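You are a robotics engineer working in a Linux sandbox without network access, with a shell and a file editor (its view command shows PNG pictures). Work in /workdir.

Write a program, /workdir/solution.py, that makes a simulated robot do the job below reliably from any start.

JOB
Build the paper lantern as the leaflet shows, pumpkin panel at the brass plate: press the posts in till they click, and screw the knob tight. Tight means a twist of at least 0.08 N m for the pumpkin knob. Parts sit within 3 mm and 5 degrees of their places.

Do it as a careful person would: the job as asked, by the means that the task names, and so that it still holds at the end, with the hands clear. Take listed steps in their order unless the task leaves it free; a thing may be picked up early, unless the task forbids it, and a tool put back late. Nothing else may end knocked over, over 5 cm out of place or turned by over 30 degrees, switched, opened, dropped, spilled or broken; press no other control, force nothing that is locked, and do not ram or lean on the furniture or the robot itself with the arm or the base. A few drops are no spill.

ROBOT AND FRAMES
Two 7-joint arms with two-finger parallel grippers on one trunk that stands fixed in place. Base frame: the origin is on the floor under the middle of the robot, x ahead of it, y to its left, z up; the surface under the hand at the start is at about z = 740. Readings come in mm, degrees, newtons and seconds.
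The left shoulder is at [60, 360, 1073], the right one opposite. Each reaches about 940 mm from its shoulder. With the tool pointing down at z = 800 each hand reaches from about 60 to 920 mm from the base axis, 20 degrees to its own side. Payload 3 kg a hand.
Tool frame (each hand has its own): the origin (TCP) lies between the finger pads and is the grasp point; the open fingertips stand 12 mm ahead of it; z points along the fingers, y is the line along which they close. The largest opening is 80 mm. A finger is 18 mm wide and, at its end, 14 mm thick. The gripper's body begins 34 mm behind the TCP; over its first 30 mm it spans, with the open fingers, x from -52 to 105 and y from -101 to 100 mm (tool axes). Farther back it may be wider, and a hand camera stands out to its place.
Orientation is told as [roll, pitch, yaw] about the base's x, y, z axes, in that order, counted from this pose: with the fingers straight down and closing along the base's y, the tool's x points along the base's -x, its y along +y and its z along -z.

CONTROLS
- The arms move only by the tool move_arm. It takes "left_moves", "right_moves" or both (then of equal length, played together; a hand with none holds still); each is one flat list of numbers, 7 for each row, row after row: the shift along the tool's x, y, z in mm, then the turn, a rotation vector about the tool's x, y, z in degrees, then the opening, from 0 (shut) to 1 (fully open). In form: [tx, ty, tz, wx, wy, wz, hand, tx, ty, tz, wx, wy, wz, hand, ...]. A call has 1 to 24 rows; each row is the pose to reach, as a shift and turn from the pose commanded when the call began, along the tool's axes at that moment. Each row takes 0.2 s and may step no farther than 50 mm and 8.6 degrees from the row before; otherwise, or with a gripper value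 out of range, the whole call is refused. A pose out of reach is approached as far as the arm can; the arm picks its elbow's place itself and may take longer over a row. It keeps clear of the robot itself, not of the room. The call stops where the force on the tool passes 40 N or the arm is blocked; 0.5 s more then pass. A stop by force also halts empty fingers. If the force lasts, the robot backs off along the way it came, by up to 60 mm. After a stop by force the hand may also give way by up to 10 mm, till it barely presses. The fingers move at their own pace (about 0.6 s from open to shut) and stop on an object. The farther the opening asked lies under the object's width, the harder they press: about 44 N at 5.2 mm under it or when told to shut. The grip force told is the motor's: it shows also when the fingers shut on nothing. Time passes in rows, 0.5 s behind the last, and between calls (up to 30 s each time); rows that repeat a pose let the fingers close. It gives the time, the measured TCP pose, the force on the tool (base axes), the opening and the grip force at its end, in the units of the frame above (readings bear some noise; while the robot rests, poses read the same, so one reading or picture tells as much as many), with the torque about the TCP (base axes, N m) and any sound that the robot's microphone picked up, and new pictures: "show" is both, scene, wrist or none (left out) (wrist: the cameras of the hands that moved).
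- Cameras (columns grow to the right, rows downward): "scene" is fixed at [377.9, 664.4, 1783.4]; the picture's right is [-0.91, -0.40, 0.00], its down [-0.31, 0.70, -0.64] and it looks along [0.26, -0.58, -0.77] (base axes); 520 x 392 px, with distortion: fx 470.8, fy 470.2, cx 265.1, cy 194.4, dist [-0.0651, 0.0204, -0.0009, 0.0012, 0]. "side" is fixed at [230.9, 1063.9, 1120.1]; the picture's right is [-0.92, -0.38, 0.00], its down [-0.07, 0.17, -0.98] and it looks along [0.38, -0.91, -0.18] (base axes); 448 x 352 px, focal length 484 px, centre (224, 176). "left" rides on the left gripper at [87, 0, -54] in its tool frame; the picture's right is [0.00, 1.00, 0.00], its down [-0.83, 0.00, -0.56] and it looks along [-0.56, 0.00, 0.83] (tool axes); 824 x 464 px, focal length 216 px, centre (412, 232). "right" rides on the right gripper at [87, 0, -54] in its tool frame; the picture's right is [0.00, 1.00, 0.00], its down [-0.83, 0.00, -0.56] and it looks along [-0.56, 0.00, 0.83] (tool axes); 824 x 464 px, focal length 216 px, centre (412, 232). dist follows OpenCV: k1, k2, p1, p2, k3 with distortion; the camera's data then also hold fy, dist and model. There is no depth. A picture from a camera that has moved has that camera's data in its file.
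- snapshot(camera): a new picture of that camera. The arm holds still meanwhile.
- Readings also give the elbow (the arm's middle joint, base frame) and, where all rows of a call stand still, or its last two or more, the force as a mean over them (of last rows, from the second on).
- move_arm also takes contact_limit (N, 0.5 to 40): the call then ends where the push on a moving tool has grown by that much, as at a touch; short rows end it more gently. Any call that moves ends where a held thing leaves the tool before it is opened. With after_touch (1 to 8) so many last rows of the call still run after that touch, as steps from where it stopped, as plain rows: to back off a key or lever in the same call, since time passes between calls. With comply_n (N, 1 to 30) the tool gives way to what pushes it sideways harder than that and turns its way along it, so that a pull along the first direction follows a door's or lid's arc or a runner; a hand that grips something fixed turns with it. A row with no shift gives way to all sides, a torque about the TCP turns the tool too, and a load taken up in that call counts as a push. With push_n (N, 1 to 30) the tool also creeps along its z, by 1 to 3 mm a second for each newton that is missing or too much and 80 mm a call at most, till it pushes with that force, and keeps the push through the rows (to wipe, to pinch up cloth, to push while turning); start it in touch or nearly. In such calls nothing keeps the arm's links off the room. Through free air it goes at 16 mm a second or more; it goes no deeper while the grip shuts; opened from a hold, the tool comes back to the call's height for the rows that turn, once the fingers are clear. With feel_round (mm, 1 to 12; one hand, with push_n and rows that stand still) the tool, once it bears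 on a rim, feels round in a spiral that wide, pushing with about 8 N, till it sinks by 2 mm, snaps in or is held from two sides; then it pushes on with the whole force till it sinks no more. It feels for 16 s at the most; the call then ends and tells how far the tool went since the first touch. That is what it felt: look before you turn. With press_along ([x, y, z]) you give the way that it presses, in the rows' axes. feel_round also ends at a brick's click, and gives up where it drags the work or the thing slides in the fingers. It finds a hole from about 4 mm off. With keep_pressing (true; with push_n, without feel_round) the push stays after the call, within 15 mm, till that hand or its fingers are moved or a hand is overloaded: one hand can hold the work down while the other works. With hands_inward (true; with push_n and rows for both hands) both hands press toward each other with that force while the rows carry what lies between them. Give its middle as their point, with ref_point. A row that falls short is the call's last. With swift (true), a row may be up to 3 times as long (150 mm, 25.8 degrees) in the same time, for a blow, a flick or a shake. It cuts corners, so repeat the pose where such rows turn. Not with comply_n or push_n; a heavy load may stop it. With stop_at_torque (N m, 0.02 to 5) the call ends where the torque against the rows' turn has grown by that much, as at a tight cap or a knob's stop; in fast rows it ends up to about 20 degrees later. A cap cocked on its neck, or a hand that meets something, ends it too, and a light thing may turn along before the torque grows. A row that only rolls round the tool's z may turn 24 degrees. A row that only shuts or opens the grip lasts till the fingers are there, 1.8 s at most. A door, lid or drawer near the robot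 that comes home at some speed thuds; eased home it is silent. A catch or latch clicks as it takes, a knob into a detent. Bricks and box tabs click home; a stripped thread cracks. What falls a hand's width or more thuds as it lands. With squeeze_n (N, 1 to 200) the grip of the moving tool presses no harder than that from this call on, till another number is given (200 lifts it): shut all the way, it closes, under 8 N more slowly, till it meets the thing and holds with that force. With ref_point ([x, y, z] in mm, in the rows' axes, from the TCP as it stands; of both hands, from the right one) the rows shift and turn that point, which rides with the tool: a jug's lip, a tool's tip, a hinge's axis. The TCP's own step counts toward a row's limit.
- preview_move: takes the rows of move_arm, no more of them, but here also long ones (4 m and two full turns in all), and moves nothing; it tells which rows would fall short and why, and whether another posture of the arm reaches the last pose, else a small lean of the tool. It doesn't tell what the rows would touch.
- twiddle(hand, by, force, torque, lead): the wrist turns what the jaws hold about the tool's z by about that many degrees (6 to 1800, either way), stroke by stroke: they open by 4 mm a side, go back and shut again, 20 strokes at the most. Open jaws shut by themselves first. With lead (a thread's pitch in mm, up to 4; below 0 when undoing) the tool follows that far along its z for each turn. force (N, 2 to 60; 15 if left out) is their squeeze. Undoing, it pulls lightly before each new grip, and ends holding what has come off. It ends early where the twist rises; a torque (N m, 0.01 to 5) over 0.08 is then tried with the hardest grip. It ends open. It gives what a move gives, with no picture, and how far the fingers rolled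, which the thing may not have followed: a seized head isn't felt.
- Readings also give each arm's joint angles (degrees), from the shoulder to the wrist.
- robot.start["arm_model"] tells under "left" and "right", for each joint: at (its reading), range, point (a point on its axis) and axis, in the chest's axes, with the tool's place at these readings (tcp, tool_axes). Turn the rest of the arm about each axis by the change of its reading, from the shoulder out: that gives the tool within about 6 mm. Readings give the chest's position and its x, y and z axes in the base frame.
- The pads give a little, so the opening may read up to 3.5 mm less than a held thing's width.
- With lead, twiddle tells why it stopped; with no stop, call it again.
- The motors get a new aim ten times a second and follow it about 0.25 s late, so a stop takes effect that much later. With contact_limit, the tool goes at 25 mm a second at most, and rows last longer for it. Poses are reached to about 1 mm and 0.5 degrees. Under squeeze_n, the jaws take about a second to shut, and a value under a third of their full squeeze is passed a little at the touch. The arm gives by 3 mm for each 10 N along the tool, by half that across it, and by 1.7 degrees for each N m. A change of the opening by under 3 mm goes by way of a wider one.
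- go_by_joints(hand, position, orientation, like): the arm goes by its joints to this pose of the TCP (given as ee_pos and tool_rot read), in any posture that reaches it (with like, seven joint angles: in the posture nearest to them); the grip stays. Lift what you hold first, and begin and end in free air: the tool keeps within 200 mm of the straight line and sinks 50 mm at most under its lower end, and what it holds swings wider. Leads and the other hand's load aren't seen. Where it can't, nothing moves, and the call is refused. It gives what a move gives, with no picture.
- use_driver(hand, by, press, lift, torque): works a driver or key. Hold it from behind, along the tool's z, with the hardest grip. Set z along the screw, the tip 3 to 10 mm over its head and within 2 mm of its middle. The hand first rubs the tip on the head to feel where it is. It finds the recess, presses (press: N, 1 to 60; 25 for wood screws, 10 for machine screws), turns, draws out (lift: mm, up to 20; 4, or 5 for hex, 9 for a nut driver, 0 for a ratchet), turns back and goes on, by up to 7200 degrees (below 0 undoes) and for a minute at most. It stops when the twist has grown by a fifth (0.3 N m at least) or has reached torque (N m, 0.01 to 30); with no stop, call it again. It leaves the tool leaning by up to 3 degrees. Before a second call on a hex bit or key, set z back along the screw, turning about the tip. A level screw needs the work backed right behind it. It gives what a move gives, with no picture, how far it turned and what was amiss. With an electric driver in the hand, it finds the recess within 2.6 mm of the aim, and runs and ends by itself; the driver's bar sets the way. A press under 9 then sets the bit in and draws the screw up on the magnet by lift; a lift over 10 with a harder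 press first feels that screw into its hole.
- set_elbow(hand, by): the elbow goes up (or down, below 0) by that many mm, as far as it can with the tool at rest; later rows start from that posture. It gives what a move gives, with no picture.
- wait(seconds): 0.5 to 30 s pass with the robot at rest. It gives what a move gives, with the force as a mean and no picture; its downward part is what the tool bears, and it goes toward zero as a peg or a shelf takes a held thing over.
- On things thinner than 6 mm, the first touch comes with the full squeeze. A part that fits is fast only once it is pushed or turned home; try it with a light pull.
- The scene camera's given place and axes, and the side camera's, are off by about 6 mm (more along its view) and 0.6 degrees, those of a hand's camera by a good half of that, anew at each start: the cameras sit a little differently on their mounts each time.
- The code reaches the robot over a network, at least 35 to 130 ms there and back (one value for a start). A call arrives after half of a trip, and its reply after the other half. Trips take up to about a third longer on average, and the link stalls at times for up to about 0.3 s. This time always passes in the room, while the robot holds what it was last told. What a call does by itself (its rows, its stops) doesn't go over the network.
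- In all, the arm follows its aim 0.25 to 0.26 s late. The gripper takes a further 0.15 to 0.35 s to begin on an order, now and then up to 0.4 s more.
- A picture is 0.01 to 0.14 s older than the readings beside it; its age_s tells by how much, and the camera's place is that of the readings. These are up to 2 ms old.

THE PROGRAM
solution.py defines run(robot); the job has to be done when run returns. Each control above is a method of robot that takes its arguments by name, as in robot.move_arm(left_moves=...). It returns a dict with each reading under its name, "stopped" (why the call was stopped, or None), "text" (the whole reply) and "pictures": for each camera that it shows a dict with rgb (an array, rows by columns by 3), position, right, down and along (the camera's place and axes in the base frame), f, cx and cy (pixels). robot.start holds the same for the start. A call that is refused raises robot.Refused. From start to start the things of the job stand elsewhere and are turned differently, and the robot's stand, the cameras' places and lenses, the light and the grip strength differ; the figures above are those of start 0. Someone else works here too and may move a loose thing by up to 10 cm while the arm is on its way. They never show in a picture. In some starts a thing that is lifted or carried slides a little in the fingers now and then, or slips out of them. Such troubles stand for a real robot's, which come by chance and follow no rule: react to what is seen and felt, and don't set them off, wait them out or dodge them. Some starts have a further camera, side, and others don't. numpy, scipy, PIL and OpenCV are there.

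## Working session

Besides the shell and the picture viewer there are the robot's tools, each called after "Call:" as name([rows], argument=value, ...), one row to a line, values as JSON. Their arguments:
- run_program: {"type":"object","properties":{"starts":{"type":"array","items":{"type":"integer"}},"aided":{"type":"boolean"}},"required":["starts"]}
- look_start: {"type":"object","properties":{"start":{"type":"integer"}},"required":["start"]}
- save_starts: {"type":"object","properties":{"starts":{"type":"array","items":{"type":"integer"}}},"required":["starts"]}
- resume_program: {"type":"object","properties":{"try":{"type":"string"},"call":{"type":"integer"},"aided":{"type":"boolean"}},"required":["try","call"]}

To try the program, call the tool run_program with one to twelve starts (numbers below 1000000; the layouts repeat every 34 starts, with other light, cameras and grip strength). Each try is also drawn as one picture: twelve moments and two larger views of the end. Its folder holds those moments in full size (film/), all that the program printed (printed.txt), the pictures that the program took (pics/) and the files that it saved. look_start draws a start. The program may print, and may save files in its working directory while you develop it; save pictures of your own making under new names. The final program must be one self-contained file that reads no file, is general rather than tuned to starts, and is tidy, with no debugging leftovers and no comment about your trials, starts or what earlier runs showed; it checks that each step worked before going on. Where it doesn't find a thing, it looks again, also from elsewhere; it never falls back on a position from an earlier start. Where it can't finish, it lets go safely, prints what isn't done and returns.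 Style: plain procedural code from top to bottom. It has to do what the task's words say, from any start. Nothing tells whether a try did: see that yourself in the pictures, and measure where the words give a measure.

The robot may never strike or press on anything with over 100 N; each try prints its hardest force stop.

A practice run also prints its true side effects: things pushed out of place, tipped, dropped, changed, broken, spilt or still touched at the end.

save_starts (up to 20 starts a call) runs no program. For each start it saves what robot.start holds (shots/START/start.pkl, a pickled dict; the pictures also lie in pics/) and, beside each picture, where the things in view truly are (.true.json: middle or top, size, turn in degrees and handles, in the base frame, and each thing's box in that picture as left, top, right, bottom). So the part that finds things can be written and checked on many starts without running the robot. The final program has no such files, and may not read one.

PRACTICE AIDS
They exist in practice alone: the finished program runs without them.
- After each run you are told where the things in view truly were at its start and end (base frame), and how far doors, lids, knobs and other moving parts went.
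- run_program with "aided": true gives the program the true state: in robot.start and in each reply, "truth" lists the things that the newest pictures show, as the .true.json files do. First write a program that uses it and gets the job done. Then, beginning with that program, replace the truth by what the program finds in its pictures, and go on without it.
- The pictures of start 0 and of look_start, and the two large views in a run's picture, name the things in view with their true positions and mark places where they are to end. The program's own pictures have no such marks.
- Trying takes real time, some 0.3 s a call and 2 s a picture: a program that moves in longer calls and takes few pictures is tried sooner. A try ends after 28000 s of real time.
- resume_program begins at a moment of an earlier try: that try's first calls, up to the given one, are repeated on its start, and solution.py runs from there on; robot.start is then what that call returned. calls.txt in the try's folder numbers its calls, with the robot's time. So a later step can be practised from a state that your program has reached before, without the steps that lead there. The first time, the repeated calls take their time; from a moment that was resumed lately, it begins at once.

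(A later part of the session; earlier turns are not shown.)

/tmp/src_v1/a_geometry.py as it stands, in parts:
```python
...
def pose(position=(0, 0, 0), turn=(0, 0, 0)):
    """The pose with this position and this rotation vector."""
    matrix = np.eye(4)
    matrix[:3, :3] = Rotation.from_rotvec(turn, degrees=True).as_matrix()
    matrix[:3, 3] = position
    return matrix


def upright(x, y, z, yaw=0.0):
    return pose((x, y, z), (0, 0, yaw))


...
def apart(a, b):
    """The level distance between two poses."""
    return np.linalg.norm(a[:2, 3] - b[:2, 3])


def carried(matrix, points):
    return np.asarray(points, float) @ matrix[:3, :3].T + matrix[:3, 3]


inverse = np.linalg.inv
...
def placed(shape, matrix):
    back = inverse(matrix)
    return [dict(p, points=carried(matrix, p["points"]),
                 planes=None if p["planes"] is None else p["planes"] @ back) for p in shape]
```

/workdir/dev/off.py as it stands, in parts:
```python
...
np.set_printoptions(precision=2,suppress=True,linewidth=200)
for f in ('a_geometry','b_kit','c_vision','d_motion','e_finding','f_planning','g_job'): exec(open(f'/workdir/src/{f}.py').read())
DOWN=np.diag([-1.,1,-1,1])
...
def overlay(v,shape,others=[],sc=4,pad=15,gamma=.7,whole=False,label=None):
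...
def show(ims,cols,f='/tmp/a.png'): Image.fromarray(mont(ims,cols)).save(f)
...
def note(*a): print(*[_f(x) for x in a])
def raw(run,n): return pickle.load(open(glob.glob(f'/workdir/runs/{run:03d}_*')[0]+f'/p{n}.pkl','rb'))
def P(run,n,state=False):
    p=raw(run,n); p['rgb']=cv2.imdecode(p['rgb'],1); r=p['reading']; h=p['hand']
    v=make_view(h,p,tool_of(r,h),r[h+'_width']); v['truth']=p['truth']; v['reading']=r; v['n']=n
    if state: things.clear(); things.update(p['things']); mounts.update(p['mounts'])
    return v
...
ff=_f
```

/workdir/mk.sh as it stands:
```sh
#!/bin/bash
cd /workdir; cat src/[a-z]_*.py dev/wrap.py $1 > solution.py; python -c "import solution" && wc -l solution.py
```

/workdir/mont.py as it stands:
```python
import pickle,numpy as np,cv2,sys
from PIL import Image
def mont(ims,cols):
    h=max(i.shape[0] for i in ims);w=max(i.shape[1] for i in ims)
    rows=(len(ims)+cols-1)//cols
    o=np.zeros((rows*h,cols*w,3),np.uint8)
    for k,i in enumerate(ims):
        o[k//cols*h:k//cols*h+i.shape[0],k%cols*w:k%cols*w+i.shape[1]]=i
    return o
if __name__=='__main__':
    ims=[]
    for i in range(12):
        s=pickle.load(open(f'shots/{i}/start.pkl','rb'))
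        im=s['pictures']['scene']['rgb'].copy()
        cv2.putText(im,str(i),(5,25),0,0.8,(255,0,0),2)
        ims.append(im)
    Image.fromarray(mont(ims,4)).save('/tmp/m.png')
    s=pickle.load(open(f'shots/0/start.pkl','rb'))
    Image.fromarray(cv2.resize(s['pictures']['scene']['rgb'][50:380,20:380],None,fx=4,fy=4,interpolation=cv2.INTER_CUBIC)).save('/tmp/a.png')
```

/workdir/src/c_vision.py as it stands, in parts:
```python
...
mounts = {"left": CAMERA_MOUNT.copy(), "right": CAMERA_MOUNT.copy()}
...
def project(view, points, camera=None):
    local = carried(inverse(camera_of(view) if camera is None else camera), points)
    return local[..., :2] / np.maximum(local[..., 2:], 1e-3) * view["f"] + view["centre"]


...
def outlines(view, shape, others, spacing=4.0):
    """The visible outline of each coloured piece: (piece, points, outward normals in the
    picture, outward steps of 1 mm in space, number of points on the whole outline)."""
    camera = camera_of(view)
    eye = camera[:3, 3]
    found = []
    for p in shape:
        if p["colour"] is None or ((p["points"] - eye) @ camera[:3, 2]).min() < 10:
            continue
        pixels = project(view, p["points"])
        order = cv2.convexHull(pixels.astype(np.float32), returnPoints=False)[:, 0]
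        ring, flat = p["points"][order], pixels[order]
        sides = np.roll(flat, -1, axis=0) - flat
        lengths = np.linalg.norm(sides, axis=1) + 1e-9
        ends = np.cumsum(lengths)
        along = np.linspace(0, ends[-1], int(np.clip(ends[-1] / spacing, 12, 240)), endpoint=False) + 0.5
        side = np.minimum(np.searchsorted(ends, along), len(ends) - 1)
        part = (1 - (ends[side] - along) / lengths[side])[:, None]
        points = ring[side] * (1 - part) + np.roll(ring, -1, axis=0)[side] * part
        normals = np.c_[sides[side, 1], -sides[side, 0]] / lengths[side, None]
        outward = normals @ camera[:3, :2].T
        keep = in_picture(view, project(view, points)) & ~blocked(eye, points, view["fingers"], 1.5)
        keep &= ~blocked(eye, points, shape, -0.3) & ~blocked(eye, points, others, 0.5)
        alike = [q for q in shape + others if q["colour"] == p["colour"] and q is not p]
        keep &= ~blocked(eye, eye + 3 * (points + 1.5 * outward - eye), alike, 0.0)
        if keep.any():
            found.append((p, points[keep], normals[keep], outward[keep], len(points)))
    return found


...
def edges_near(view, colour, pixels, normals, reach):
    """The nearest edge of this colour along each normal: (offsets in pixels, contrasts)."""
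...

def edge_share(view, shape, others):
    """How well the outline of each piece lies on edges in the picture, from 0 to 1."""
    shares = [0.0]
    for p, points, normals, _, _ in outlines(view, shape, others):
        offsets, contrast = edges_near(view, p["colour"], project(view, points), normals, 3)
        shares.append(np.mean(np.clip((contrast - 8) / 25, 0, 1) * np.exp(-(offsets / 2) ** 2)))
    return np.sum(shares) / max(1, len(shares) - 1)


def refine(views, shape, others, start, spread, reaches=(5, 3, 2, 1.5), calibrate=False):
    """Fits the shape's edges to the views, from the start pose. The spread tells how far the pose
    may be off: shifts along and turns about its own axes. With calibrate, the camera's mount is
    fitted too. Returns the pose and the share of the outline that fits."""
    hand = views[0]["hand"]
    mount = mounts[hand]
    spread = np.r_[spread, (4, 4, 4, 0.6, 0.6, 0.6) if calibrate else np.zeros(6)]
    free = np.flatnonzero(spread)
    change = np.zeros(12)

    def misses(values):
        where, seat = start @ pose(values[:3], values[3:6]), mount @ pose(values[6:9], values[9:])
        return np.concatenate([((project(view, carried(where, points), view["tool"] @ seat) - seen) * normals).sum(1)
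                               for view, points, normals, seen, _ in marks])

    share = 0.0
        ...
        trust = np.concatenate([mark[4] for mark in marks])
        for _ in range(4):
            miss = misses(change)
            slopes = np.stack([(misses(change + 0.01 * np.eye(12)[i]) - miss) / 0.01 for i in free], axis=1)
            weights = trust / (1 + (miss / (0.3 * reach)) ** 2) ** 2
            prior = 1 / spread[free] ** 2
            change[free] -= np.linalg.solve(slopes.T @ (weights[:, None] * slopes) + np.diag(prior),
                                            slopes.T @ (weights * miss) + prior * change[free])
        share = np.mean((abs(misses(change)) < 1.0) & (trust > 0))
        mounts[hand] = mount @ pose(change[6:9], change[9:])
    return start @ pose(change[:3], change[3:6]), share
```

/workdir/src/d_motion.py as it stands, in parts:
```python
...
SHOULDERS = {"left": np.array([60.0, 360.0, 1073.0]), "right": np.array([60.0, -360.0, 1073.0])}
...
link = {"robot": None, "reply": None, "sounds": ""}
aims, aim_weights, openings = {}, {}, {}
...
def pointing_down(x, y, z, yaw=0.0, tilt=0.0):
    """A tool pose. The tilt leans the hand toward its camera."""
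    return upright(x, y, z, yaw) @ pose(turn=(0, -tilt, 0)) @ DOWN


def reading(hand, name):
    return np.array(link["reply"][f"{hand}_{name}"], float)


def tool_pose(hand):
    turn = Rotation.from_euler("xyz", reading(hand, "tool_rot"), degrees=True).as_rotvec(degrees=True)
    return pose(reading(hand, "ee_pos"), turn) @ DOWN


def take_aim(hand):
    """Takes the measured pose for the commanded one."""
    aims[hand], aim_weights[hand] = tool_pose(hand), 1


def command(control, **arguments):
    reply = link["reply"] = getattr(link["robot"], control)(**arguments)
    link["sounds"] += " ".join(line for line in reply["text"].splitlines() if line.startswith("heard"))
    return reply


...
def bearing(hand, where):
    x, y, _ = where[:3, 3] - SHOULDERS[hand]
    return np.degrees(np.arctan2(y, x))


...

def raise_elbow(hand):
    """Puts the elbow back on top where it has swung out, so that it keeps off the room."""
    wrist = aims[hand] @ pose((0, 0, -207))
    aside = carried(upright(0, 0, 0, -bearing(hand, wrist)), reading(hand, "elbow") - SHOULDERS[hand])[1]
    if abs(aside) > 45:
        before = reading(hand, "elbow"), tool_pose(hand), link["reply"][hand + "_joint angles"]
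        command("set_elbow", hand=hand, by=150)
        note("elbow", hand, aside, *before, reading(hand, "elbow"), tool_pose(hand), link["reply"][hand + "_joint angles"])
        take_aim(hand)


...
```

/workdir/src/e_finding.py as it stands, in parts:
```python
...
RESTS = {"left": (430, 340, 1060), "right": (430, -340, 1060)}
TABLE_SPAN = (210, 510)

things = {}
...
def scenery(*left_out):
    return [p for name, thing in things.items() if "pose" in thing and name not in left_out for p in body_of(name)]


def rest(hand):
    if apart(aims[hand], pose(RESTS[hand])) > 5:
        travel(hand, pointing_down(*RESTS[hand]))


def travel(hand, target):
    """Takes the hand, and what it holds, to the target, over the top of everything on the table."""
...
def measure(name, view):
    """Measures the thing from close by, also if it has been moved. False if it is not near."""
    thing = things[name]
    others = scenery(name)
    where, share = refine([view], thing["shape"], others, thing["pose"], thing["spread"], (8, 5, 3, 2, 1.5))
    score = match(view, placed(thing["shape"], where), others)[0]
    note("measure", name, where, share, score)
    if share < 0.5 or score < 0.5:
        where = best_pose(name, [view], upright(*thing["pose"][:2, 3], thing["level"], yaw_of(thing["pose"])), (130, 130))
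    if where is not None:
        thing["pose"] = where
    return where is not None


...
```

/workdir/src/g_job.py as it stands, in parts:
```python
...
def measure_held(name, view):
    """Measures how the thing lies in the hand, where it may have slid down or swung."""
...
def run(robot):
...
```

```bash
cd /workdir; ls -la --time-style=full-iso runs/014_*/printed.txt runs/014_*/p0.pkl; grep -v "candidate" runs/014_start3/printed.txt | cut -c1-200 | sed -n 1,175p
```

```text
-rw-r--r-- 1 agent agent 483461 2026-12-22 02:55:48.616839061 +0000 runs/014_start1/p0.pkl
-rw-r--r-- 1 agent agent  22311 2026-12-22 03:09:10.079578250 +0000 runs/014_start1/printed.txt
-rw-r--r-- 1 agent agent 539547 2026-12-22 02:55:49.613044796 +0000 runs/014_start3/p0.pkl
-rw-r--r-- 1 agent agent  27872 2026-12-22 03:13:44.895587721 +0000 runs/014_start3/printed.txt
-rw-r--r-- 1 agent agent 474947 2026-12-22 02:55:49.162454115 +0000 runs/014_start8/p0.pkl
-rw-r--r-- 1 agent agent  22598 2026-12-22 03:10:39.067581317 +0000 runs/014_start8/printed.txt
      TRUE p0 battery tea light (572.0, -99.0, 764.0) 91.0 0
      TRUE p0 pumpkin lantern panel (795.0, 65.0, 800.0) -90.0 0
      TRUE p0 bat lantern panel (795.0, -405.0, 800.0) -90.0 0
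      TRUE p0 leaf lantern panel (795.0, 195.0, 800.0) -90.0 0
      TRUE p0 acorn lantern panel (795.0, -275.0, 800.0) -90.0 0
      TRUE p0 lantern roof (686.0, -497.0, 771.0) 155.0 0
      TRUE p0 corner post (640.0, 235.0, 812.0) -90.0 0
      TRUE p0 corner post (640.0, 173.0, 812.0) -90.0 0
      TRUE p0 corner post (640.0, 111.0, 812.0) -90.0 0
      TRUE p0 corner post (640.0, 49.0, 812.0) -90.0 0
      TRUE p0 pumpkin knob (674.0, -293.0, 760.0) -80.0 0
      TRUE p0 lantern foot (740.0, -105.0, 757.0) -90.0 0
7s c5 p0 mat [713.50 -101.50] [807.00 303.00] 90.00
      >> right hand out of reach, approached as far as the arm can: row 1
35s c22 p5 elbow right -52.17 [ 297.6 -324.6 1296.4] <686.2 -118.5 911.0|-32.8 176.8 0.1> [0.90 33.60 23.20 98.20 -16.10 51.30 9.80] [ 285.6 -293.9 1297.9] <686.2 -118.5 910.2|-32.8 176.9 0.2> [13.20 
      >> right hand out of reach, approached as far as the arm can: row 1
41s c26 p6 elbow right -53.46 [ 341.7 -316.7 1228.6] <758.4 -113.3 911.1|163.3 -74.6 0.0> [1.50 47.60 25.80 75.10 -21.70 62.30 -100.80] [ 335.3 -296.  1238.7] <758.2 -112.9 911.3|163.5 -74.5 0.1> [9.1
42s c28 p7 calibrate right <739.9 -105.1 746.0|0.0 0.0 -0.0> 0.92 [0.95 0.85 0.91 0.84 0.93 0.99 1.00] <-2.7 -2.0 6.3|0.1 -0.1 -0.0>
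77s c51 p14 calibrate left <740.1 -105.1 746.0|0.0 0.0 -0.1> 0.91 [0.91 0.95 1.00 0.84 0.85 0.90 0.95] <-0.2 -6.0 0.7|-0.3 -0.0 0.2>
77s c51 p14 mat [709.00 -104.50] [795.00 294.00] 90.00
77s c51 p14 leaflet <918.0 -152.5 740.0|0.0 0.0 0.0> [0.35 0.54 0.51 0.39 0.51 0.48]
77s c51 p14 found acorn panel <795.3 -275.1 746.0|0.0 -0.1 -0.0>
77s c51 p14 found leaf panel <794.0 192.1 746.0|0.0 -0.1 -0.4>
77s c51 p14 found bat panel <795.2 -405.2 746.0|0.0 -0.0 -0.0>
77s c51 p14 found pumpkin panel <794.1 63.5 746.0|0.0 0.0 -0.2>
77s c51 p14 found roof <686.0 -497.0 745.9|-0.0 -0.1 -25.5>
77s c51 p14 found post 1 <640.4 49.9 748.0|0.0 0.0 0.2>
77s c51 p14 found post 2 <639.9 111.2 748.0|-0.0 -0.0 -1.1>
77s c51 p14 found post 3 <639.7 172.1 748.0|0.0 -0.0 -2.9>
77s c51 p14 found post 4 <639.5 234.3 748.0|-0.0 -0.0 -0.0>
77s c51 p14 found tea light <572.4 -98.3 745.4|0.2 -0.1 0.0>
77s c51 p14 found knob <674.1 -292.9 746.0|0.0 0.0 0.0>
77s c51 p14 spot <679.0 -60.5 746.0|0.0 0.0 0.0>
77s c51 p14 plan tea light right 0 [572.34 -98.35 764.87   0.17  -0.11   0.  ] 0 0 9.00
118s c57 p15 measure tea light <572.6 -98.9 745.0|0.2 -0.3 -0.0> 1.00 1.00
124s c60 p16 measure tea light <572.7 -99.0 745.2|0.1 1.4 0.0> 1.00 0.93
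126s c62 p17 measure tea light <571.9 -99.2 746.1|0.2 2.3 0.0> 0.99 0.88
129s c63 p17 closed tea light 36.50 <-0.2 -0.4 -1.4|-0.1 0.9 0.1>
      TRUE p18 battery tea light (589.0, -219.0, 764.0) 92.0 0
140s c70 p18 measure tea light <589.6 -219.2 745.3|0.2 1.7 0.1> 1.00 0.96
140s c70 p18 plan foot right 345 [ 740.05 -105.12  775.4     0.      0.    -15.06] 0 0 9.00
143s c73 p19 measure foot <739.8 -105.3 746.0|0.0 0.0 -0.1> 0.97 0.80
150s c76 p20 measure foot <740.0 -105.2 746.0|0.0 0.0 0.0> 0.88 0.80
152s c78 p21 measure foot <740.0 -105.1 746.0|0.0 0.0 -0.1> 0.90 0.79
154s c79 p21 closed foot 45.20 <0.8 0.5 1.3|0.2 0.0 -0.1>
      TRUE p22 lantern foot (680.0, -61.0, 757.0) -90.0 0
162s c83 p22 measure foot <679.8 -60.9 746.0|0.0 0.0 -0.0> 0.86 0.82
162s c83 p22 plan post 1 left 0 [640.46  49.83 846.     0.04  -7.99   0.18] 0 0 4.00
172s c88 p23 measure post 1 <640.4 49.2 748.0|0.0 0.0 -0.1> 1.00 0.96
174s c90 p24 measure post 1 <640.6 48.8 748.0|-0.0 0.0 0.2> 0.97 0.95
177s c92 p25 measure post 1 <639.8 49.1 748.0|-0.0 -0.0 1.2> 0.93 0.99
180s c93 p25 closed post 1 18.00 <0.9 0.3 0.7|-0.0 -0.0 -1.0>
      TRUE p26 corner post (726.0, -107.0, 868.0) -90.0 0
185s c97 p26 held post 1 <0.1 -0.0 0.3|0.0 0.0 -0.0> 0.92 <0.2 -0.0 0.3|0.0 0.0 -0.0> 0.92
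185s c97 p26 measure foot <680.3 -60.8 746.0|0.0 0.0 -0.1> 0.87 0.80
      TRUE p27 corner post (727.0, -107.0, 837.0) -90.0 0
187s c99 p27 held post 1 <0.0 -0.0 -0.1|0.0 0.0 -0.0> 0.93 <0.1 -0.0 -0.1|0.0 0.0 -0.0> 0.93
187s c99 p27 measure foot <679.9 -60.5 746.0|0.0 0.0 -0.2> 0.81 0.78
      >> heard: snap
195s c102 p27 lowered post 1 -0.26 <-0.5 -0.6 0.3|0.0 -0.2 0.1> [-0.5  3.3 11.2] [ 0.11  0.09 -0.02] heard: snap
      TRUE p28 corner post (727.0, -108.0, 816.0) -90.0 0
201s c107 p28 measure foot <679.9 -60.9 746.0|0.0 0.0 -0.3> 0.96 0.81
201s c107 p28 sits post 1 <0.9 -0.5 -0.1|-0.1 0.1 -0.4> 0.97 [0.96]
201s c107 p28 plan post 2 left 0 [639.87 111.21 846.    -0.02  -0.01  -1.09] 0 0 4.00
204s c110 p29 measure post 2 <640.6 111.0 748.0|-0.0 -0.0 -0.2> 1.00 0.94
205s c112 p30 measure post 2 <640.4 111.0 748.0|-0.0 -0.0 -0.1> 1.00 0.92
208s c114 p31 measure post 2 <640.2 110.9 748.0|-0.0 -0.0 -0.1> 0.96 0.96
211s c115 p31 closed post 2 17.80 <0.4 -0.4 -0.4|-0.1 -0.2 -0.0>
      TRUE p32 corner post (728.0, -15.0, 867.0) -90.0 0
216s c119 p32 held post 2 <-0.1 -0.0 0.0|-0.0 -0.0 0.0> 0.94 <-0.2 -0.0 0.1|-0.0 -0.0 0.0> 0.94
216s c119 p32 measure foot <680.3 -61.2 746.0|0.0 0.0 -0.1> 0.86 0.88
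      TRUE p33 corner post (727.0, -15.0, 835.0) -90.0 0
218s c121 p33 held post 2 <0.0 -0.0 0.0|0.0 -0.0 -0.0> 1.00 <0.1 -0.0 0.0|0.0 -0.0 -0.0> 1.00
218s c121 p33 measure foot <680.1 -61.1 746.0|0.0 0.0 -0.2> 0.92 0.87
      >> heard: snap
226s c124 p33 lowered post 2 0.07 <-0.1 0.0 -0.1|0.1 -0.3 -0.1> [-0.3  0.1 11.2] [ 0.06  0.11 -0.02] heard: snap
      TRUE p34 corner post (727.0, -14.0, 816.0) -90.0 0
232s c129 p34 measure foot <680.3 -61.0 746.0|0.0 0.0 -0.3> 0.95 0.83
232s c129 p34 sits post 2 <0.7 0.6 -0.5|0.1 0.1 0.4> 1.00 [0.83]
232s c129 p34 plan post 3 left 0 [639.65 172.06 846.     0.01  -0.01  -2.94] 0 0 4.00
235s c132 p35 measure post 3 <640.5 172.8 748.0|-0.0 -0.0 -0.8> 1.00 0.96
237s c134 p36 measure post 3 <640.3 173.0 748.0|-0.0 -0.0 -0.2> 1.00 0.96
240s c136 p37 measure post 3 <639.9 173.0 748.0|-0.0 -0.0 -0.2> 1.00 0.98
242s c137 p37 closed post 3 17.90 <0.9 -1.2 -0.9|-0.1 -0.0 0.0>
      TRUE p38 corner post (633.0, -107.0, 868.0) -90.0 0
248s c141 p38 held post 3 <0.0 -0.0 0.2|0.0 -0.0 0.0> 0.97 <-0.1 -0.0 0.3|0.0 -0.0 0.0> 0.97
248s c141 p38 measure foot <680.5 -60.8 746.0|0.0 0.0 -0.1> 0.97 0.84
      TRUE p39 corner post (634.0, -108.0, 835.0) -90.0 0
250s c143 p39 held post 3 <0.1 0.0 0.0|0.0 -0.0 -0.0> 0.85 <0.2 0.0 0.0|0.0 -0.0 -0.0> 0.85
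250s c143 p39 measure foot <680.7 -61.0 746.0|0.0 0.0 -0.3> 0.99 0.78
      >> heard: snap
258s c146 p39 lowered post 3 -0.17 <0.1 -0.6 0.2|0.1 -0.2 -0.1> [-4.2  3.1 11.5] [0.1  0.07 0.03] heard: snap
      TRUE p40 corner post (633.0, -108.0, 816.0) -90.0 0
263s c151 p40 measure foot <680.4 -61.3 746.0|0.0 0.0 -0.1> 0.95 0.82
263s c151 p40 sits post 3 <-0.0 -0.1 0.2|0.0 0.0 -0.0> 0.93 [0.91]
263s c151 p40 plan post 4 left 0 [639.44 234.31 846.    -0.    -0.03  -0.03] 0 0 4.00
      TRUE p41 corner post (640.0, 235.0, 812.0) -90.0 0
267s c154 p41 measure post 4 <640.3 234.7 748.0|-0.1 -0.0 0.1> 1.00 0.98
268s c156 p42 measure post 4 <640.1 234.9 748.0|-0.1 -0.0 0.0> 1.00 0.96
272s c158 p43 measure post 4 <640.0 234.8 748.0|-0.0 -0.0 0.1> 0.97 0.99
274s c159 p43 closed post 4 17.50 <1.2 0.3 0.2|0.2 -0.0 -0.3>
      TRUE p44 corner post (634.0, -14.0, 868.0) -90.0 0
280s c163 p44 held post 4 <0.0 -0.0 0.1|-0.0 -0.0 -0.0> 0.95 <-0.0 -0.0 0.1|-0.0 -0.0 -0.0> 0.95
280s c163 p44 measure foot <680.6 -61.5 746.0|0.0 0.0 -0.2> 0.96 0.91
      TRUE p45 corner post (634.0, -14.0, 837.0) -90.0 0
282s c165 p45 held post 4 <0.0 0.0 0.0|-0.0 -0.0 -0.0> 0.84 <0.0 0.0 0.0|-0.0 -0.0 -0.0> 0.84
282s c165 p45 measure foot <680.5 -61.3 746.0|0.0 0.0 -0.2> 0.96 0.90
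      >> heard: snap
289s c168 p45 lowered post 4 -0.28 <-0.4 0.0 0.3|-0.1 0.0 -0.0> [-5.5  2.8 13.6] [ 0.03  0.11 -0.03] heard: snap
      TRUE p46 corner post (634.0, -14.0, 816.0) -90.0 0
296s c173 p46 measure foot <680.9 -61.3 746.0|0.0 0.0 -0.1> 0.94 0.82
296s c173 p46 sits post 4 <0.2 0.2 -0.0|-0.1 0.1 -0.0> 0.91 [0.76]
296s c173 p46 plan tea light right 15 [ 590.21 -219.31  764.77    0.19    1.66   15.1 ] 0 -15 4.00
308s c178 p47 measure tea light <589.8 -219.3 744.4|0.2 1.4 0.1> 1.00 1.00
      TRUE p48 battery tea light (662.0, -250.0, 764.0) 94.0 0
314s c181 p48 measure tea light <588.8 -217.3 743.9|0.2 1.4 0.1> 0.25 0.00
345s c202 p54 plan tea light right 330 [ 661.98 -249.29  766.     -0.4     0.24  -30.  ] 0 -330 4.00
354s c207 p55 measure tea light <662.1 -249.6 745.1|-0.0 -0.3 0.0> 1.00 1.00
359s c210 p56 measure tea light <662.4 -250.1 744.9|1.1 1.0 0.0> 1.00 0.97
362s c212 p57 measure tea light <662.2 -249.9 745.8|1.3 1.8 0.0> 0.99 0.95
364s c213 p57 closed tea light 36.70 <0.1 0.2 -0.5|0.3 0.8 -0.1>
      TRUE p58 battery tea light (679.0, -60.0, 913.0) 123.0 3
369s c217 p58 held tea light <-0.2 -0.0 -0.3|0.0 -0.0 -0.0> 0.68 <-0.0 -0.0 -0.4|0.0 -0.3 -0.0> 0.70
369s c217 p58 measure foot <680.9 -61.7 746.0|0.0 0.0 -0.3> 0.94 0.81
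      TRUE p59 battery tea light (679.0, -61.0, 817.0) 123.0 3
372s c219 p59 held tea light <0.0 -0.0 0.0|0.0 0.0 -0.0> 0.62 <0.3 0.1 -0.1|-0.0 -3.1 -0.0> 0.74
372s c219 p59 measure foot <680.8 -61.2 746.0|0.0 0.0 -0.3> 0.85 0.69
378s c221 p59 lowered tea light 0.31 <-0.3 -0.1 -0.3|-0.1 0.1 -0.1> [ 0.1  0.2 -0.2] [-0.01  0.04  0.04] 
      TRUE p60 battery tea light (680.0, -61.0, 780.0) 123.0 0
383s c225 p60 measure foot <680.8 -61.7 746.0|0.0 0.0 -0.2> 0.97 0.83
383s c225 p60 sits tea light <-0.7 0.1 -0.4|0.0 -0.0 0.0> 1.00 [1.]
383s c225 p60 plan acorn panel right 90 [ 795.12 -275.12  843.     -0.     -0.12   89.96] 0 0 9.00
      >> right hand out of reach, approached as far as the arm can: row 1
388s c227 p60 elbow right -64.97 [ 345.4 -392.4 1228.6] <794.6 -275.9 907.0|127.0 -127.4 0.6> [-14.40 48.50 29.90 76.10 -25.50 61.80 -70.80] [ 344.6 -381.  1231.3] <793.7 -275.3 906.4|127.0 -127.4 0.6
389s c229 p61 measure acorn panel <794.9 -275.6 746.0|-0.0 0.1 0.1> 1.00 0.46
      >> right hand out of reach, approached as far as the arm can: row 1
393s c231 p61 elbow right -45.88 [ 291.1 -430.6 1296.7] <760.3 -432.7 1010.5|-127.0 127.2 -0.1> [-26.30 33.30 26.30 83.60 -15.30 66.50 -87.50] [ 290.2 -401.8 1300.2] <760.4 -432.6 1010.6|-127.1 127.3 
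419s c251 p67 plan acorn panel right 90 [ 795.01 -274.97  843.     -0.     -0.23   89.92] 0 0 9.00
426s c256 p68 measure acorn panel <795.1 -275.4 746.0|-0.0 -0.0 0.0> 1.00 0.16
455s c277 p74 plan acorn panel right 90 [ 795.16 -275.18  843.     -0.     -0.14   89.81] 0 0 9.00
      >> left hand out of reach, approached as far as the arm can: row 1
459s c279 p74 elbow left 76.38 [ -21.4  440.9 1377.4] <431.4 339.2 1060.3|0.2 -179.9 0.2> [27.60 -33.10 -22.90 150.10 -13.80 61.70 14.80] [ -24.8  409.1 1386.4] <431.2 339.0 1060.1|0.2 -179.9 0.2> [17
466s c283 p75 measure acorn panel <795.1 -275.1 746.0|0.0 0.0 -0.1> 1.00 0.46
496s c304 p81 plan acorn panel right 90 [ 795.31 -275.04  843.     -0.     -0.1    89.99] 0 0 9.00
      >> left hand out of reach, approached as far as the arm can: row 1
500s c306 p81 elbow left 84.19 [ -18.8  448.6 1378.2] <431.3 339.2 1060.5|0.0 180.0 0.2> [29.70 -33.70 -24.80 150.10 -15.40 62.00 16.10] [ -24.8  413.8 1381.8] <431.5 338.7 1060.4|0.0 180.0 0.2> [20.5
506s c310 p82 measure acorn panel <795.2 -275.4 746.0|-0.0 0.1 0.1> 1.00 0.51
508s c312 p83 measure acorn panel <795.2 -275.2 746.0|-0.0 0.0 0.1> 1.00 0.75
510s c314 p84 measure acorn panel <795.3 -275.5 746.0|-0.0 0.1 0.0> 0.97 0.71
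512s c315 p84 closed acorn panel 2.50 <-0.2 -0.2 0.3|-0.1 0.0 -0.1>
      TRUE p85 acorn lantern panel (681.0, -14.0, 967.0) 180.0 0
519s c319 p85 held acorn panel <-0.0 -0.2 0.1|-0.0 -0.0 -0.1> 0.96 <-0.3 -0.1 1.8|-0.0 -0.3 -0.1> 0.95
519s c319 p85 measure foot <680.8 -61.4 746.0|0.0 0.0 -0.2> 0.93 0.76
      TRUE p86 acorn lantern panel (681.0, -14.0, 935.0) 180.0 0
522s c321 p86 held acorn panel <0.0 -0.1 0.0|0.0 -0.0 0.0> 0.95 <0.0 0.0 1.7|0.0 0.3 -0.0> 0.96
522s c321 p86 measure foot <681.2 -61.4 746.0|0.0 0.0 -0.2> 0.95 0.79
535s c325 p86 lowered acorn panel -0.20 <-0.0 0.2 0.2|0.1 0.1 0.0> [ 0.7 -0.5  0.3] [ 0.   -0.05  0.01] 
      TRUE p87 acorn lantern panel (682.0, -14.0, 816.0) 180.0 0
540s c330 p87 measure foot <680.8 -61.4 746.0|0.0 0.0 -0.3> 0.92 0.75
540s c330 p87 sits acorn panel <0.2 -0.0 -0.1|-0.0 0.0 -0.1> 0.96 [0.78]
540s c330 p87 plan leaf panel left 90 [793.84 192.09 843.    -0.    -0.09  89.61] 0 0 9.00
      >> right hand out of reach, approached as far as the arm can: row 1
545s c332 p87 elbow right -45.25 [ -26.9 -410.  1385.6] <431.1 -340.4 1060.3|0.2 179.9 -0.0> [18.30 -31.70 -14.40 150.50 -8.60 60.60 10.30] [ -26.9 -410.  1385.6] <431.1 -340.3 1060.3|0.2 179.9 -0.0> 
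551s c336 p88 measure leaf panel <795.2 192.1 746.0|-0.0 -0.1 -0.2> 0.94 0.39
      >> left hand out of reach, approached as far as the arm can: row 1
556s c338 p88 elbow left 50.35 [ -28.3  415.1 1383.6] <429.5 342.3 1060.6|0.3 180.0 0.2> [19.90 -32.30 -16.00 150.60 -9.80 61.10 10.80] [ -26.8  414.1 1385.1] <430.1 342.1 1060.8|-0.2 -179.9 -0.3> [19
      >> right hand out of reach, approached as far as the arm can: row 1
572s c350 p91 elbow right -76.47 [ -24.  -441.1 1378.4] <429.7 -340.8 1059.6|-0.3 179.9 0.0> [27.80 -33.70 -23.30 150.50 -14.50 61.70 14.80] [ -26.7 -415.5 1383.1] <430.1 -340.5 1059.9|0.3 -179.9 0.2>
589s c361 p94 plan leaf panel left 90 [793.7  191.95 843.    -0.    -0.04  89.66] 0 0 9.00
      >> left hand out of reach, approached as far as the arm can: row 1
593s c363 p94 elbow left -51.55 [ 329.2  245.4 1217.9] <792.9 190.6 906.5|126.7 -127.6 -0.0> [30.30 50.70 -26.20 70.60 22.50 63.70 92.20] [ 331.9  258.  1221.5] <793.3 191.2 905.7|126.6 -127.7 -0.0> [
594s c365 p95 measure leaf panel <795.0 191.8 746.0|0.0 -0.0 -0.2> 0.94 0.43
      >> left hand out of reach, approached as far as the arm can: row 1
599s c367 p95 elbow left 63.24 [ -26.3  428.1 1381.7] <428.6 338.2 1057.4|0.0 179.7 -0.3> [23.80 -33.00 -19.40 151.20 -11.80 60.60 13.20] [ -30.8  378.8 1387.3] <429.9 337.8 1058.5|-0.3 179.9 -0.2> [7
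      >> right hand out of reach, approached as far as the arm can: row 1
```

```bash
cd /workdir/dev; python - <<'E'
s=open('off.py').read()
s=s.replace("def raw(run,n): return pickle.load(open(glob.glob(f'/workdir/runs/{run:03d}_*')[0]+f'/p{n}.pkl','rb'))","def raw(run,n):\n    d=f'/workdir/runs/{run[0]:03d}_start{run[1]}' if isinstance(run,tuple) else glob.glob(f'/workdir/runs/{run:03d}_*')[0]\n    return pickle.load(open(d+f'/p{n}.pkl','rb'))")
open('off.py','w').write(s)
E
cat > x.py <<'E'
from off import *
ims=[]
R=(14,3)
P(R,88,True)
for n in (8,9,10,88,125,126):
    v=P(R,n); sh=placed(things['leaf panel']['shape'],upright(795,195,746))
    ims.append(overlay(v,sh,scenery('leaf panel'),sc=600,gamma=.9,label=n))
show(ims,3)
E
python x.py
```

```text
(no output)
```

View /tmp/a.png

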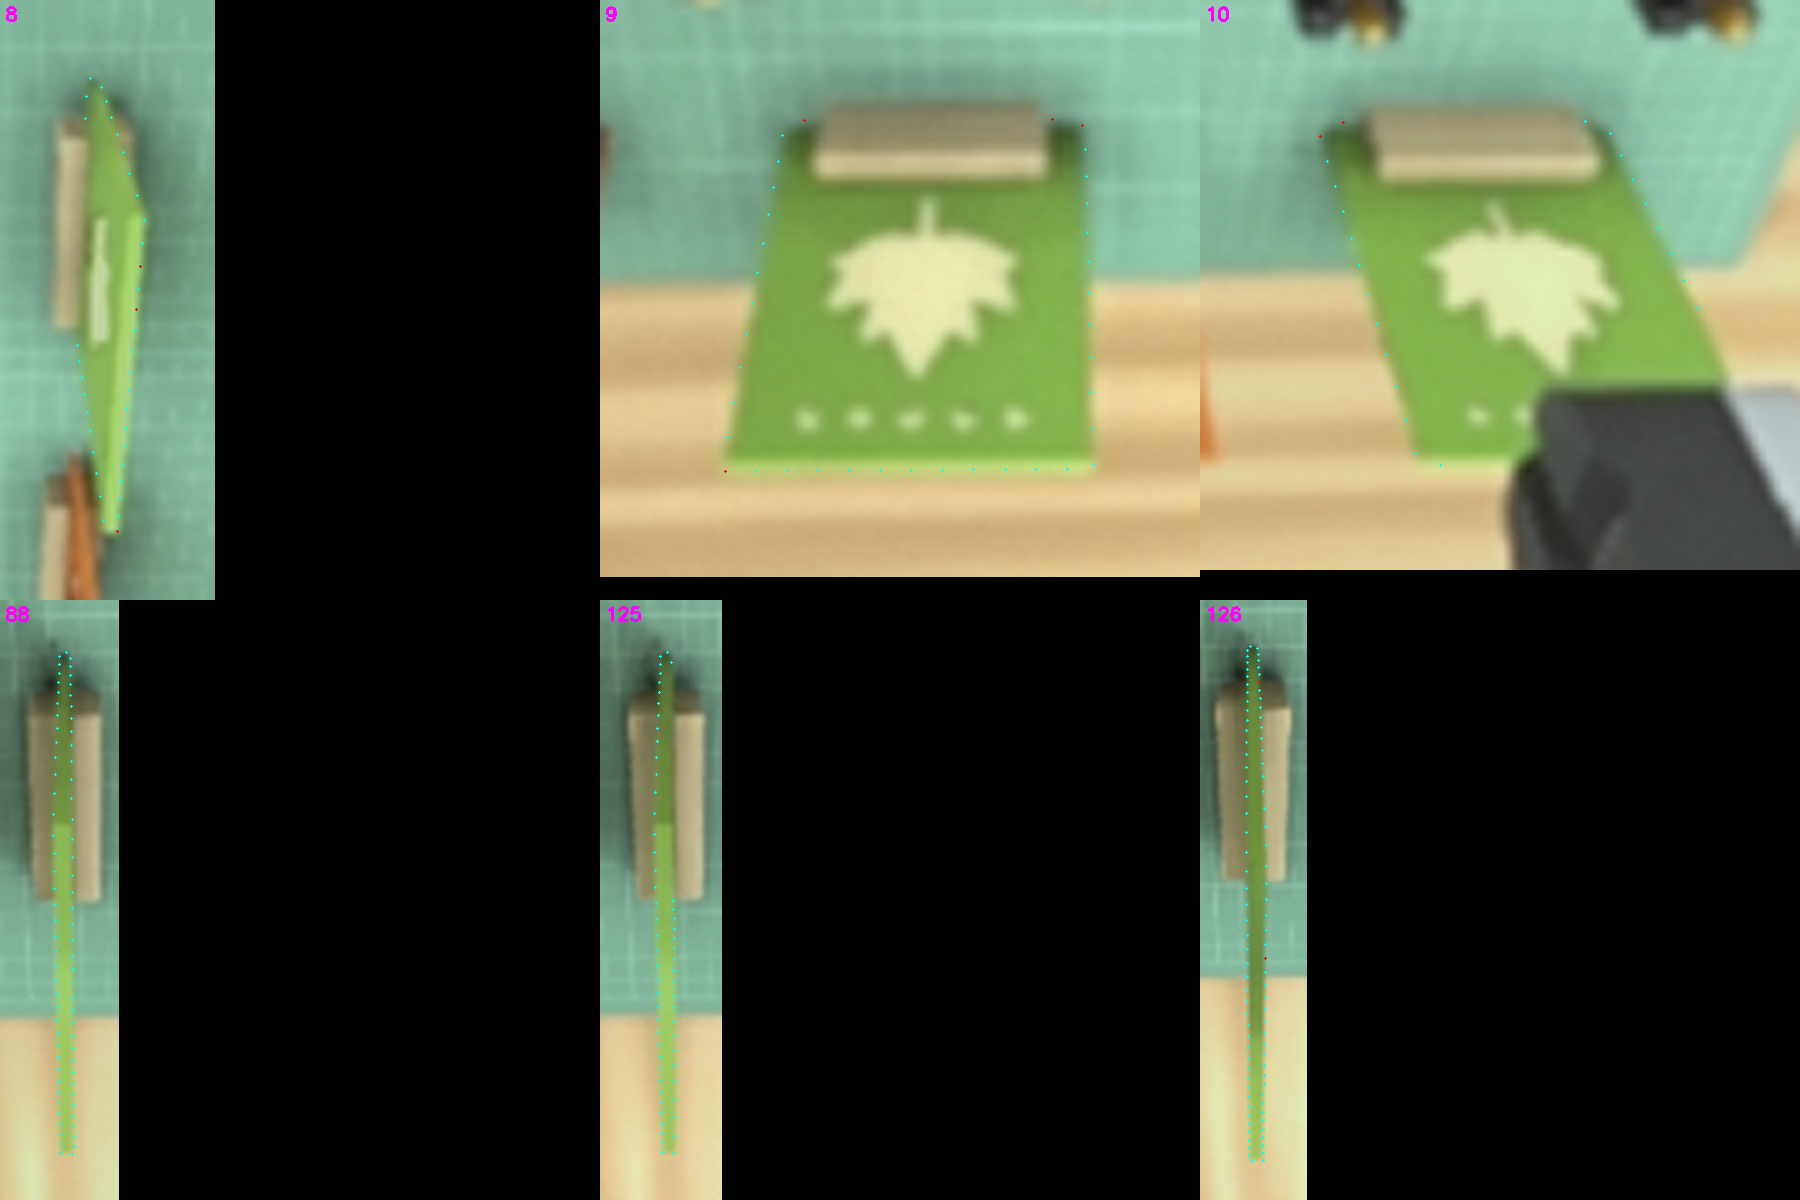

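```bash
cd /workdir/dev; cat > x.py <<'E'
from off import *
ims=[]
R=(14,3)
P(R,88,True); oth=scenery('leaf panel'); S=things['leaf panel']['shape']
V=[P(R,n) for n in (1,2,3,8,9,10)]
for v in V:
    print(v['n'],ff(list(refine([v],S,oth,upright(795,195,746),(4,4,0,0,.5,3),(8,5,3,2,1.5)))))
print(ff(list(refine(V,S,oth,upright(795,195,746),(4,4,0,0,.5,3),(8,5,3,2,1.5)))))
print(ff(list(refine(V,S,oth,upright(795,190,746),(4,4,0,0,.5,3),(8,5,3,2,1.5)))))
for v in V[:3]:
    ims.append(overlay(v,placed(S,upright(795,195,746)),oth,sc=700,gamma=.9,label=v['n']))
for n in (84,85,86):
    v=P(R,n,True); t=things['acorn panel']; M=v['tool']@t['held'] if 'held' in t else t['pose']
    ims.append(overlay(v,placed(t['shape'],M),scenery('acorn panel'),sc=1100,gamma=.9,label=n,pad=25))
show(ims,6)
E
python x.py
```

```text
1 [<795.2 195.0 746.0|0.0 0.0 0.1> 0.80]
2 [<795.5 195.1 746.0|0.0 -0.0 -0.2> 1.00]
3 [<793.8 193.7 746.0|0.0 -0.1 -0.3> 1.00]
8 [<795.5 194.7 746.0|0.0 -0.0 -0.1> 1.00]
9 [<796.4 194.9 746.0|0.0 -0.0 0.2> 1.00]
10 [<795.5 195.0 746.0|0.0 -0.0 -1.3> 1.00]
[<793.9 192.0 746.0|0.0 -0.0 -0.4> 0.69]
[<793.8 191.7 746.0|0.0 -0.0 -0.4> 0.65]
```

View /tmp/a.png

```text
read_image /tmp/a.png failed: ret.returncode=1, ret.stderr=b'convert: the picture is 4200x1100 pixels; each side may be at most 4096\n'
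```

```bash
cd /workdir; python - <<'E'
def sub(f,a,b,n=1):
    s=open(f).read(); assert s.count(a)>=1,(f,a); open(f,'w').write(s.replace(a,b) if n==0 else s.replace(a,b,n))
B,C,D,Ee,F,G=[f'src/{x}.py' for x in ('b_kit','c_vision','d_motion','e_finding','f_planning','g_job')]
sub(C,'''    hand = views[0]["hand"]
    mount = mounts[hand]
''','''    hand, before = views[0]["hand"], dict(mounts)
''')
sub(C,'''        where, seat = start @ pose(values[:3], values[3:6]), mount @ pose(values[6:9], values[9:])
        return np.concatenate([((project(view, carried(where, points), view["tool"] @ seat) - seen) * normals).sum(1)
                               for view, points, normals, seen, _ in marks])
''','''        where, askew = start @ pose(values[:3], values[3:6]), pose(values[6:9], values[9:])
        return np.concatenate([
            ((project(view, carried(where, points), view["tool"] @ before[view["hand"]] @ askew) - seen) * normals).sum(1)
            for view, points, normals, seen, _ in marks])
''')
sub(C,'mounts[hand] = mount @ pose','mounts[hand] = before[hand] @ pose')
E
cd dev; sed -i 's/show(ims,6)/show(ims[3:],3)/' x.py; python x.py
```

```text
1 [<795.2 195.0 746.0|0.0 0.0 0.1> 0.80]
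2 [<795.5 195.1 746.0|0.0 -0.0 -0.2> 1.00]
3 [<793.8 193.7 746.0|0.0 -0.1 -0.3> 1.00]
8 [<795.5 194.7 746.0|0.0 -0.0 -0.1> 1.00]
9 [<796.4 194.9 746.0|0.0 -0.0 0.2> 1.00]
10 [<795.5 195.0 746.0|0.0 -0.0 -1.3> 1.00]
[<795.4 195.3 746.0|0.0 -0.0 -0.2> 0.99]
[<795.4 195.2 746.0|0.0 -0.0 -0.2> 0.99]
```

View /tmp/a.png

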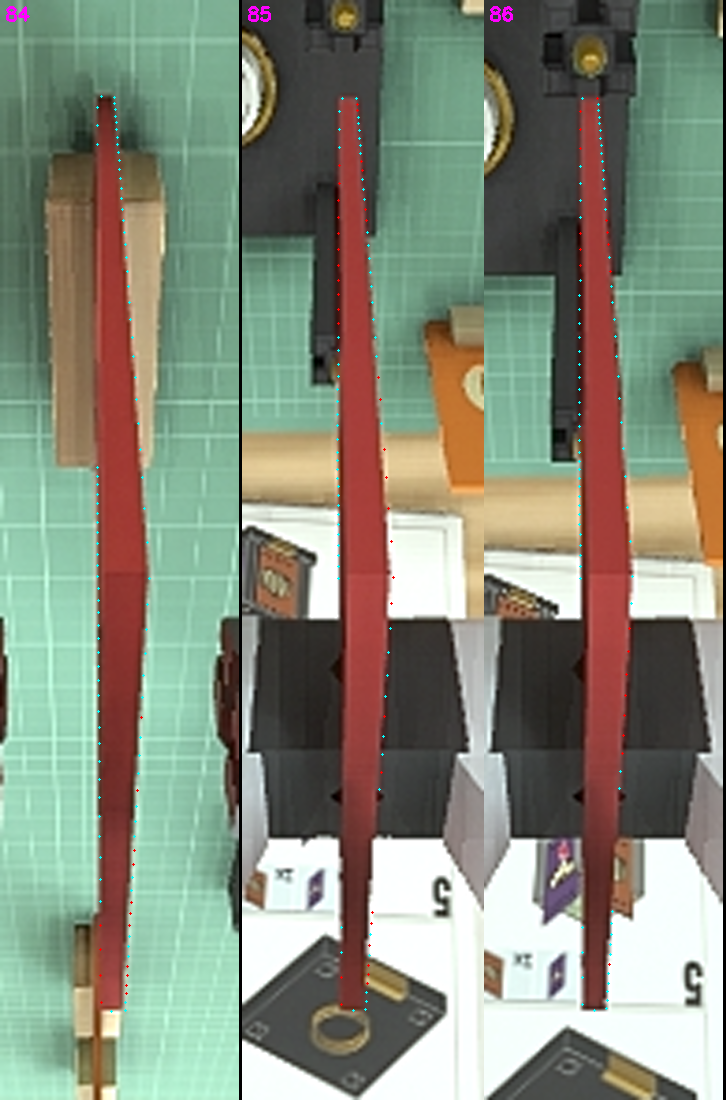

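```bash
cd /workdir; python - <<'E'
def sub(f,a,b,n=1):
    s=open(f).read(); assert s.count(a)>=1,(f,a); open(f,'w').write(s.replace(a,b) if n==0 else s.replace(a,b,n))
B,C,D,Ee,F,G=[f'src/{x}.py' for x in ('b_kit','c_vision','d_motion','e_finding','f_planning','g_job')]
sub(C,'''        side = np.minimum(np.searchsorted(ends, along), len(ends) - 1)
''','''        if len(ring) < 10:
            short = (lengths > 2.5) & (lengths < 3 * spacing)
            along = np.concatenate([along] + [ends[short] - share * lengths[short] for share in (0.35, 0.5, 0.65)])
        side = np.minimum(np.searchsorted(ends, along), len(ends) - 1)
''')
sub(C,'''def edge_share(view, shape, others):
    """How well the outline of each piece lies on edges in the picture, from 0 to 1."""
    shares = [0.0]
    for p, points, normals, _, _ in outlines(view, shape, others):
        offsets, contrast = edges_near(view, p["colour"], project(view, points), normals, 3)
        shares.append(np.mean(np.clip((contrast - 8) / 25, 0, 1) * np.exp(-(offsets / 2) ** 2)))
''','''def balanced_mean(values, normals):
    """The mean over an outline, in which its upright and its level stretches count alike."""
    return np.mean(values @ normals ** 2 / (np.sum(normals ** 2, axis=0) + 1e-9))


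def edge_share(view, shape, others):
    """How well the outline of each piece lies on edges in the picture, from 0 to 1."""
    shares = [0.0]
    for p, points, normals, _, _ in outlines(view, shape, others):
        offsets, contrast = edges_near(view, p["colour"], project(view, points), normals, 3)
        shares.append(balanced_mean(np.clip((contrast - 8) / 25, 0, 1) * np.exp(-(offsets / 2) ** 2), normals))
''')
sub(C,'''share = np.mean((abs(misses(change)) < 1.0) & (trust > 0))''','''share = balanced_mean((abs(misses(change)) < 1.0) & (trust > 0), np.vstack([mark[2] for mark in marks]))''')
sub(Ee,'if share < 0.5 or score < 0.5:','if share < 0.5 or (share < 0.7 and score < 0.5):')
sub(D,'''def raise_elbow(hand):
    """Puts the elbow back on top where it has swung out, so that it keeps off the room."""
    wrist = aims[hand] @ pose((0, 0, -207))
    aside = carried(upright(0, 0, 0, -bearing(hand, wrist)), reading(hand, "elbow") - SHOULDERS[hand])[1]
    if abs(aside) > 45:
        before = reading(hand, "elbow"), tool_pose(hand), link["reply"][hand + "_joint angles"]
        command("set_elbow", hand=hand, by=150)
        note("elbow", hand, aside, *before, reading(hand, "elbow"), tool_pose(hand), link["reply"][hand + "_joint angles"])
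        take_aim(hand)
''','''def elbow_swing(hand):
    """How far the elbow stands off the upright plane through the shoulder and the wrist."""
    wrist = aims[hand] @ pose((0, 0, -207))
    return abs(carried(upright(0, 0, 0, -bearing(hand, wrist)), reading(hand, "elbow") - SHOULDERS[hand])[1])
''')
sub(Ee,'''        raise_elbow(hand)
''','''        if elbow_swing(hand) > 75:
            command("set_elbow", hand=hand, by=150)
            take_aim(hand)
            note("elbow", hand, elbow_swing(hand), reading(hand, "elbow"))
''')
sub(Ee,'''    if apart(aims[hand], pose(RESTS[hand])) > 5:
        travel(hand, pointing_down(*RESTS[hand]))
''','''    """Takes the hand out of the other's way, and its elbow back on top, away from the wall."""
    if apart(aims[hand], pose(RESTS[hand])) > 5 and travel(hand, pointing_down(*RESTS[hand])) and elbow_swing(hand) > 30:
        command("go_by_joints", hand=hand, position=list(RESTS[hand]), orientation=[0, 0, 0], like=REST_JOINTS)
        take_aim(hand)
        note("reset", hand, elbow_swing(hand), aims[hand], link["reply"][hand + "_joint angles"])
''')
sub(Ee,'TABLE_SPAN =','REST_JOINTS = [0, -31, 0, 150, 0, 60, 0]\nTABLE_SPAN =')
E
cd dev; cat > x.py <<'E'
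from off import *
R=(14,3)
for n in (88,125,126):
    v=P(R,n,True); things['leaf panel']['pose']=upright(794,192,746); measure('leaf panel',v)
for n in (82,83,84):
    v=P(R,n,True); measure('acorn panel',v)
for n in (85,86):
    v=P(R,n,True); measure_held('acorn panel',v)
    for d,sw in ((3,0),(8,0),(20,0),(6,5)):
        v=P(R,n,True); things['acorn panel']['held']=inverse(pose((0,0,d),(0,sw,0)))@things['acorn panel']['held']; print(d,sw,end=' ');measure_held('acorn panel',v)
for n in (26,27,39,45,46,57):
    v=P(R,n,True); measure('foot',v)
E
python x.py; cd ..; ./mk.sh
```

```text
measure leaf panel <795.2 194.5 746.0|0.0 -0.1 -0.2> 0.99 0.44
measure leaf panel <794.9 194.7 746.0|0.0 -0.0 -0.1> 1.00 0.50
measure leaf panel <794.9 194.4 746.0|0.0 0.1 0.1> 1.00 0.46
measure acorn panel <795.2 -275.4 746.0|-0.0 0.1 0.1> 1.00 0.55
measure acorn panel <795.2 -275.2 746.0|-0.0 0.0 0.1> 1.00 0.74
measure acorn panel <795.3 -275.4 746.0|-0.0 0.1 0.0> 0.99 0.70
held acorn panel <-0.1 -0.1 0.1|-0.0 -0.0 -0.1> 0.97 <-0.1 -0.1 0.2|-0.0 -0.1 -0.1> 0.96
3 0 held acorn panel <0.0 -0.1 0.1|-0.0 0.0 -0.1> 0.74 <-0.1 -0.1 3.2|-0.1 -0.2 -0.1> 0.96
SLID acorn panel
8 0 held acorn panel <-0.1 -0.1 0.0|-0.0 0.0 -0.1> 0.38 <-0.1 -0.1 8.2|-0.1 -0.2 -0.1> 0.97
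SLID acorn panel
20 0 held acorn panel <-0.1 -0.1 -0.0|-0.0 0.0 -0.1> 0.42 <-0.1 -0.1 20.2|-0.1 -0.2 -0.1> 0.97
SLID acorn panel
6 5 held acorn panel <-0.0 -0.1 0.0|-0.1 0.0 -0.1> 0.35 <0.0 -0.1 6.2|-0.1 4.7 -0.1> 0.97
SLID acorn panel
held acorn panel <-0.0 -0.1 0.0|0.0 -0.0 0.0> 0.98 <0.1 -0.1 0.1|0.0 -0.1 0.0> 0.97
3 0 held acorn panel <0.1 -0.1 0.0|0.0 0.0 -0.0> 0.53 <0.1 0.1 26.0|0.0 -3.7 -0.0> 0.87
SLID acorn panel
8 0 held acorn panel <0.0 -0.0 0.0|0.0 -0.0 -0.1> 0.37 <0.1 -0.1 8.1|0.0 -0.1 0.0> 0.97
SLID acorn panel
20 0 held acorn panel <-0.0 0.0 -0.0|-0.0 -0.0 -0.0> 0.42 <0.1 -0.1 20.1|0.0 -0.2 0.0> 0.97
SLID acorn panel
6 5 held acorn panel <0.0 0.0 0.0|-0.0 0.0 -0.1> 0.38 <-0.0 0.1 23.6|0.0 3.8 -0.0> 0.85
SLID acorn panel
measure foot <680.3 -60.8 746.0|0.0 0.0 -0.1> 0.88 0.80
measure foot <679.9 -60.5 746.0|0.0 0.0 -0.2> 0.80 0.76
measure foot <680.7 -61.0 746.0|0.0 0.0 -0.3> 0.96 0.86
measure foot <680.5 -61.3 746.0|0.0 0.0 -0.2> 0.92 0.93
measure foot <680.9 -61.3 746.0|0.0 0.0 -0.1> 0.94 0.84
measure foot <680.9 -61.3 746.0|0.0 0.0 -0.1> 0.00 0.00
1136 solution.py
```

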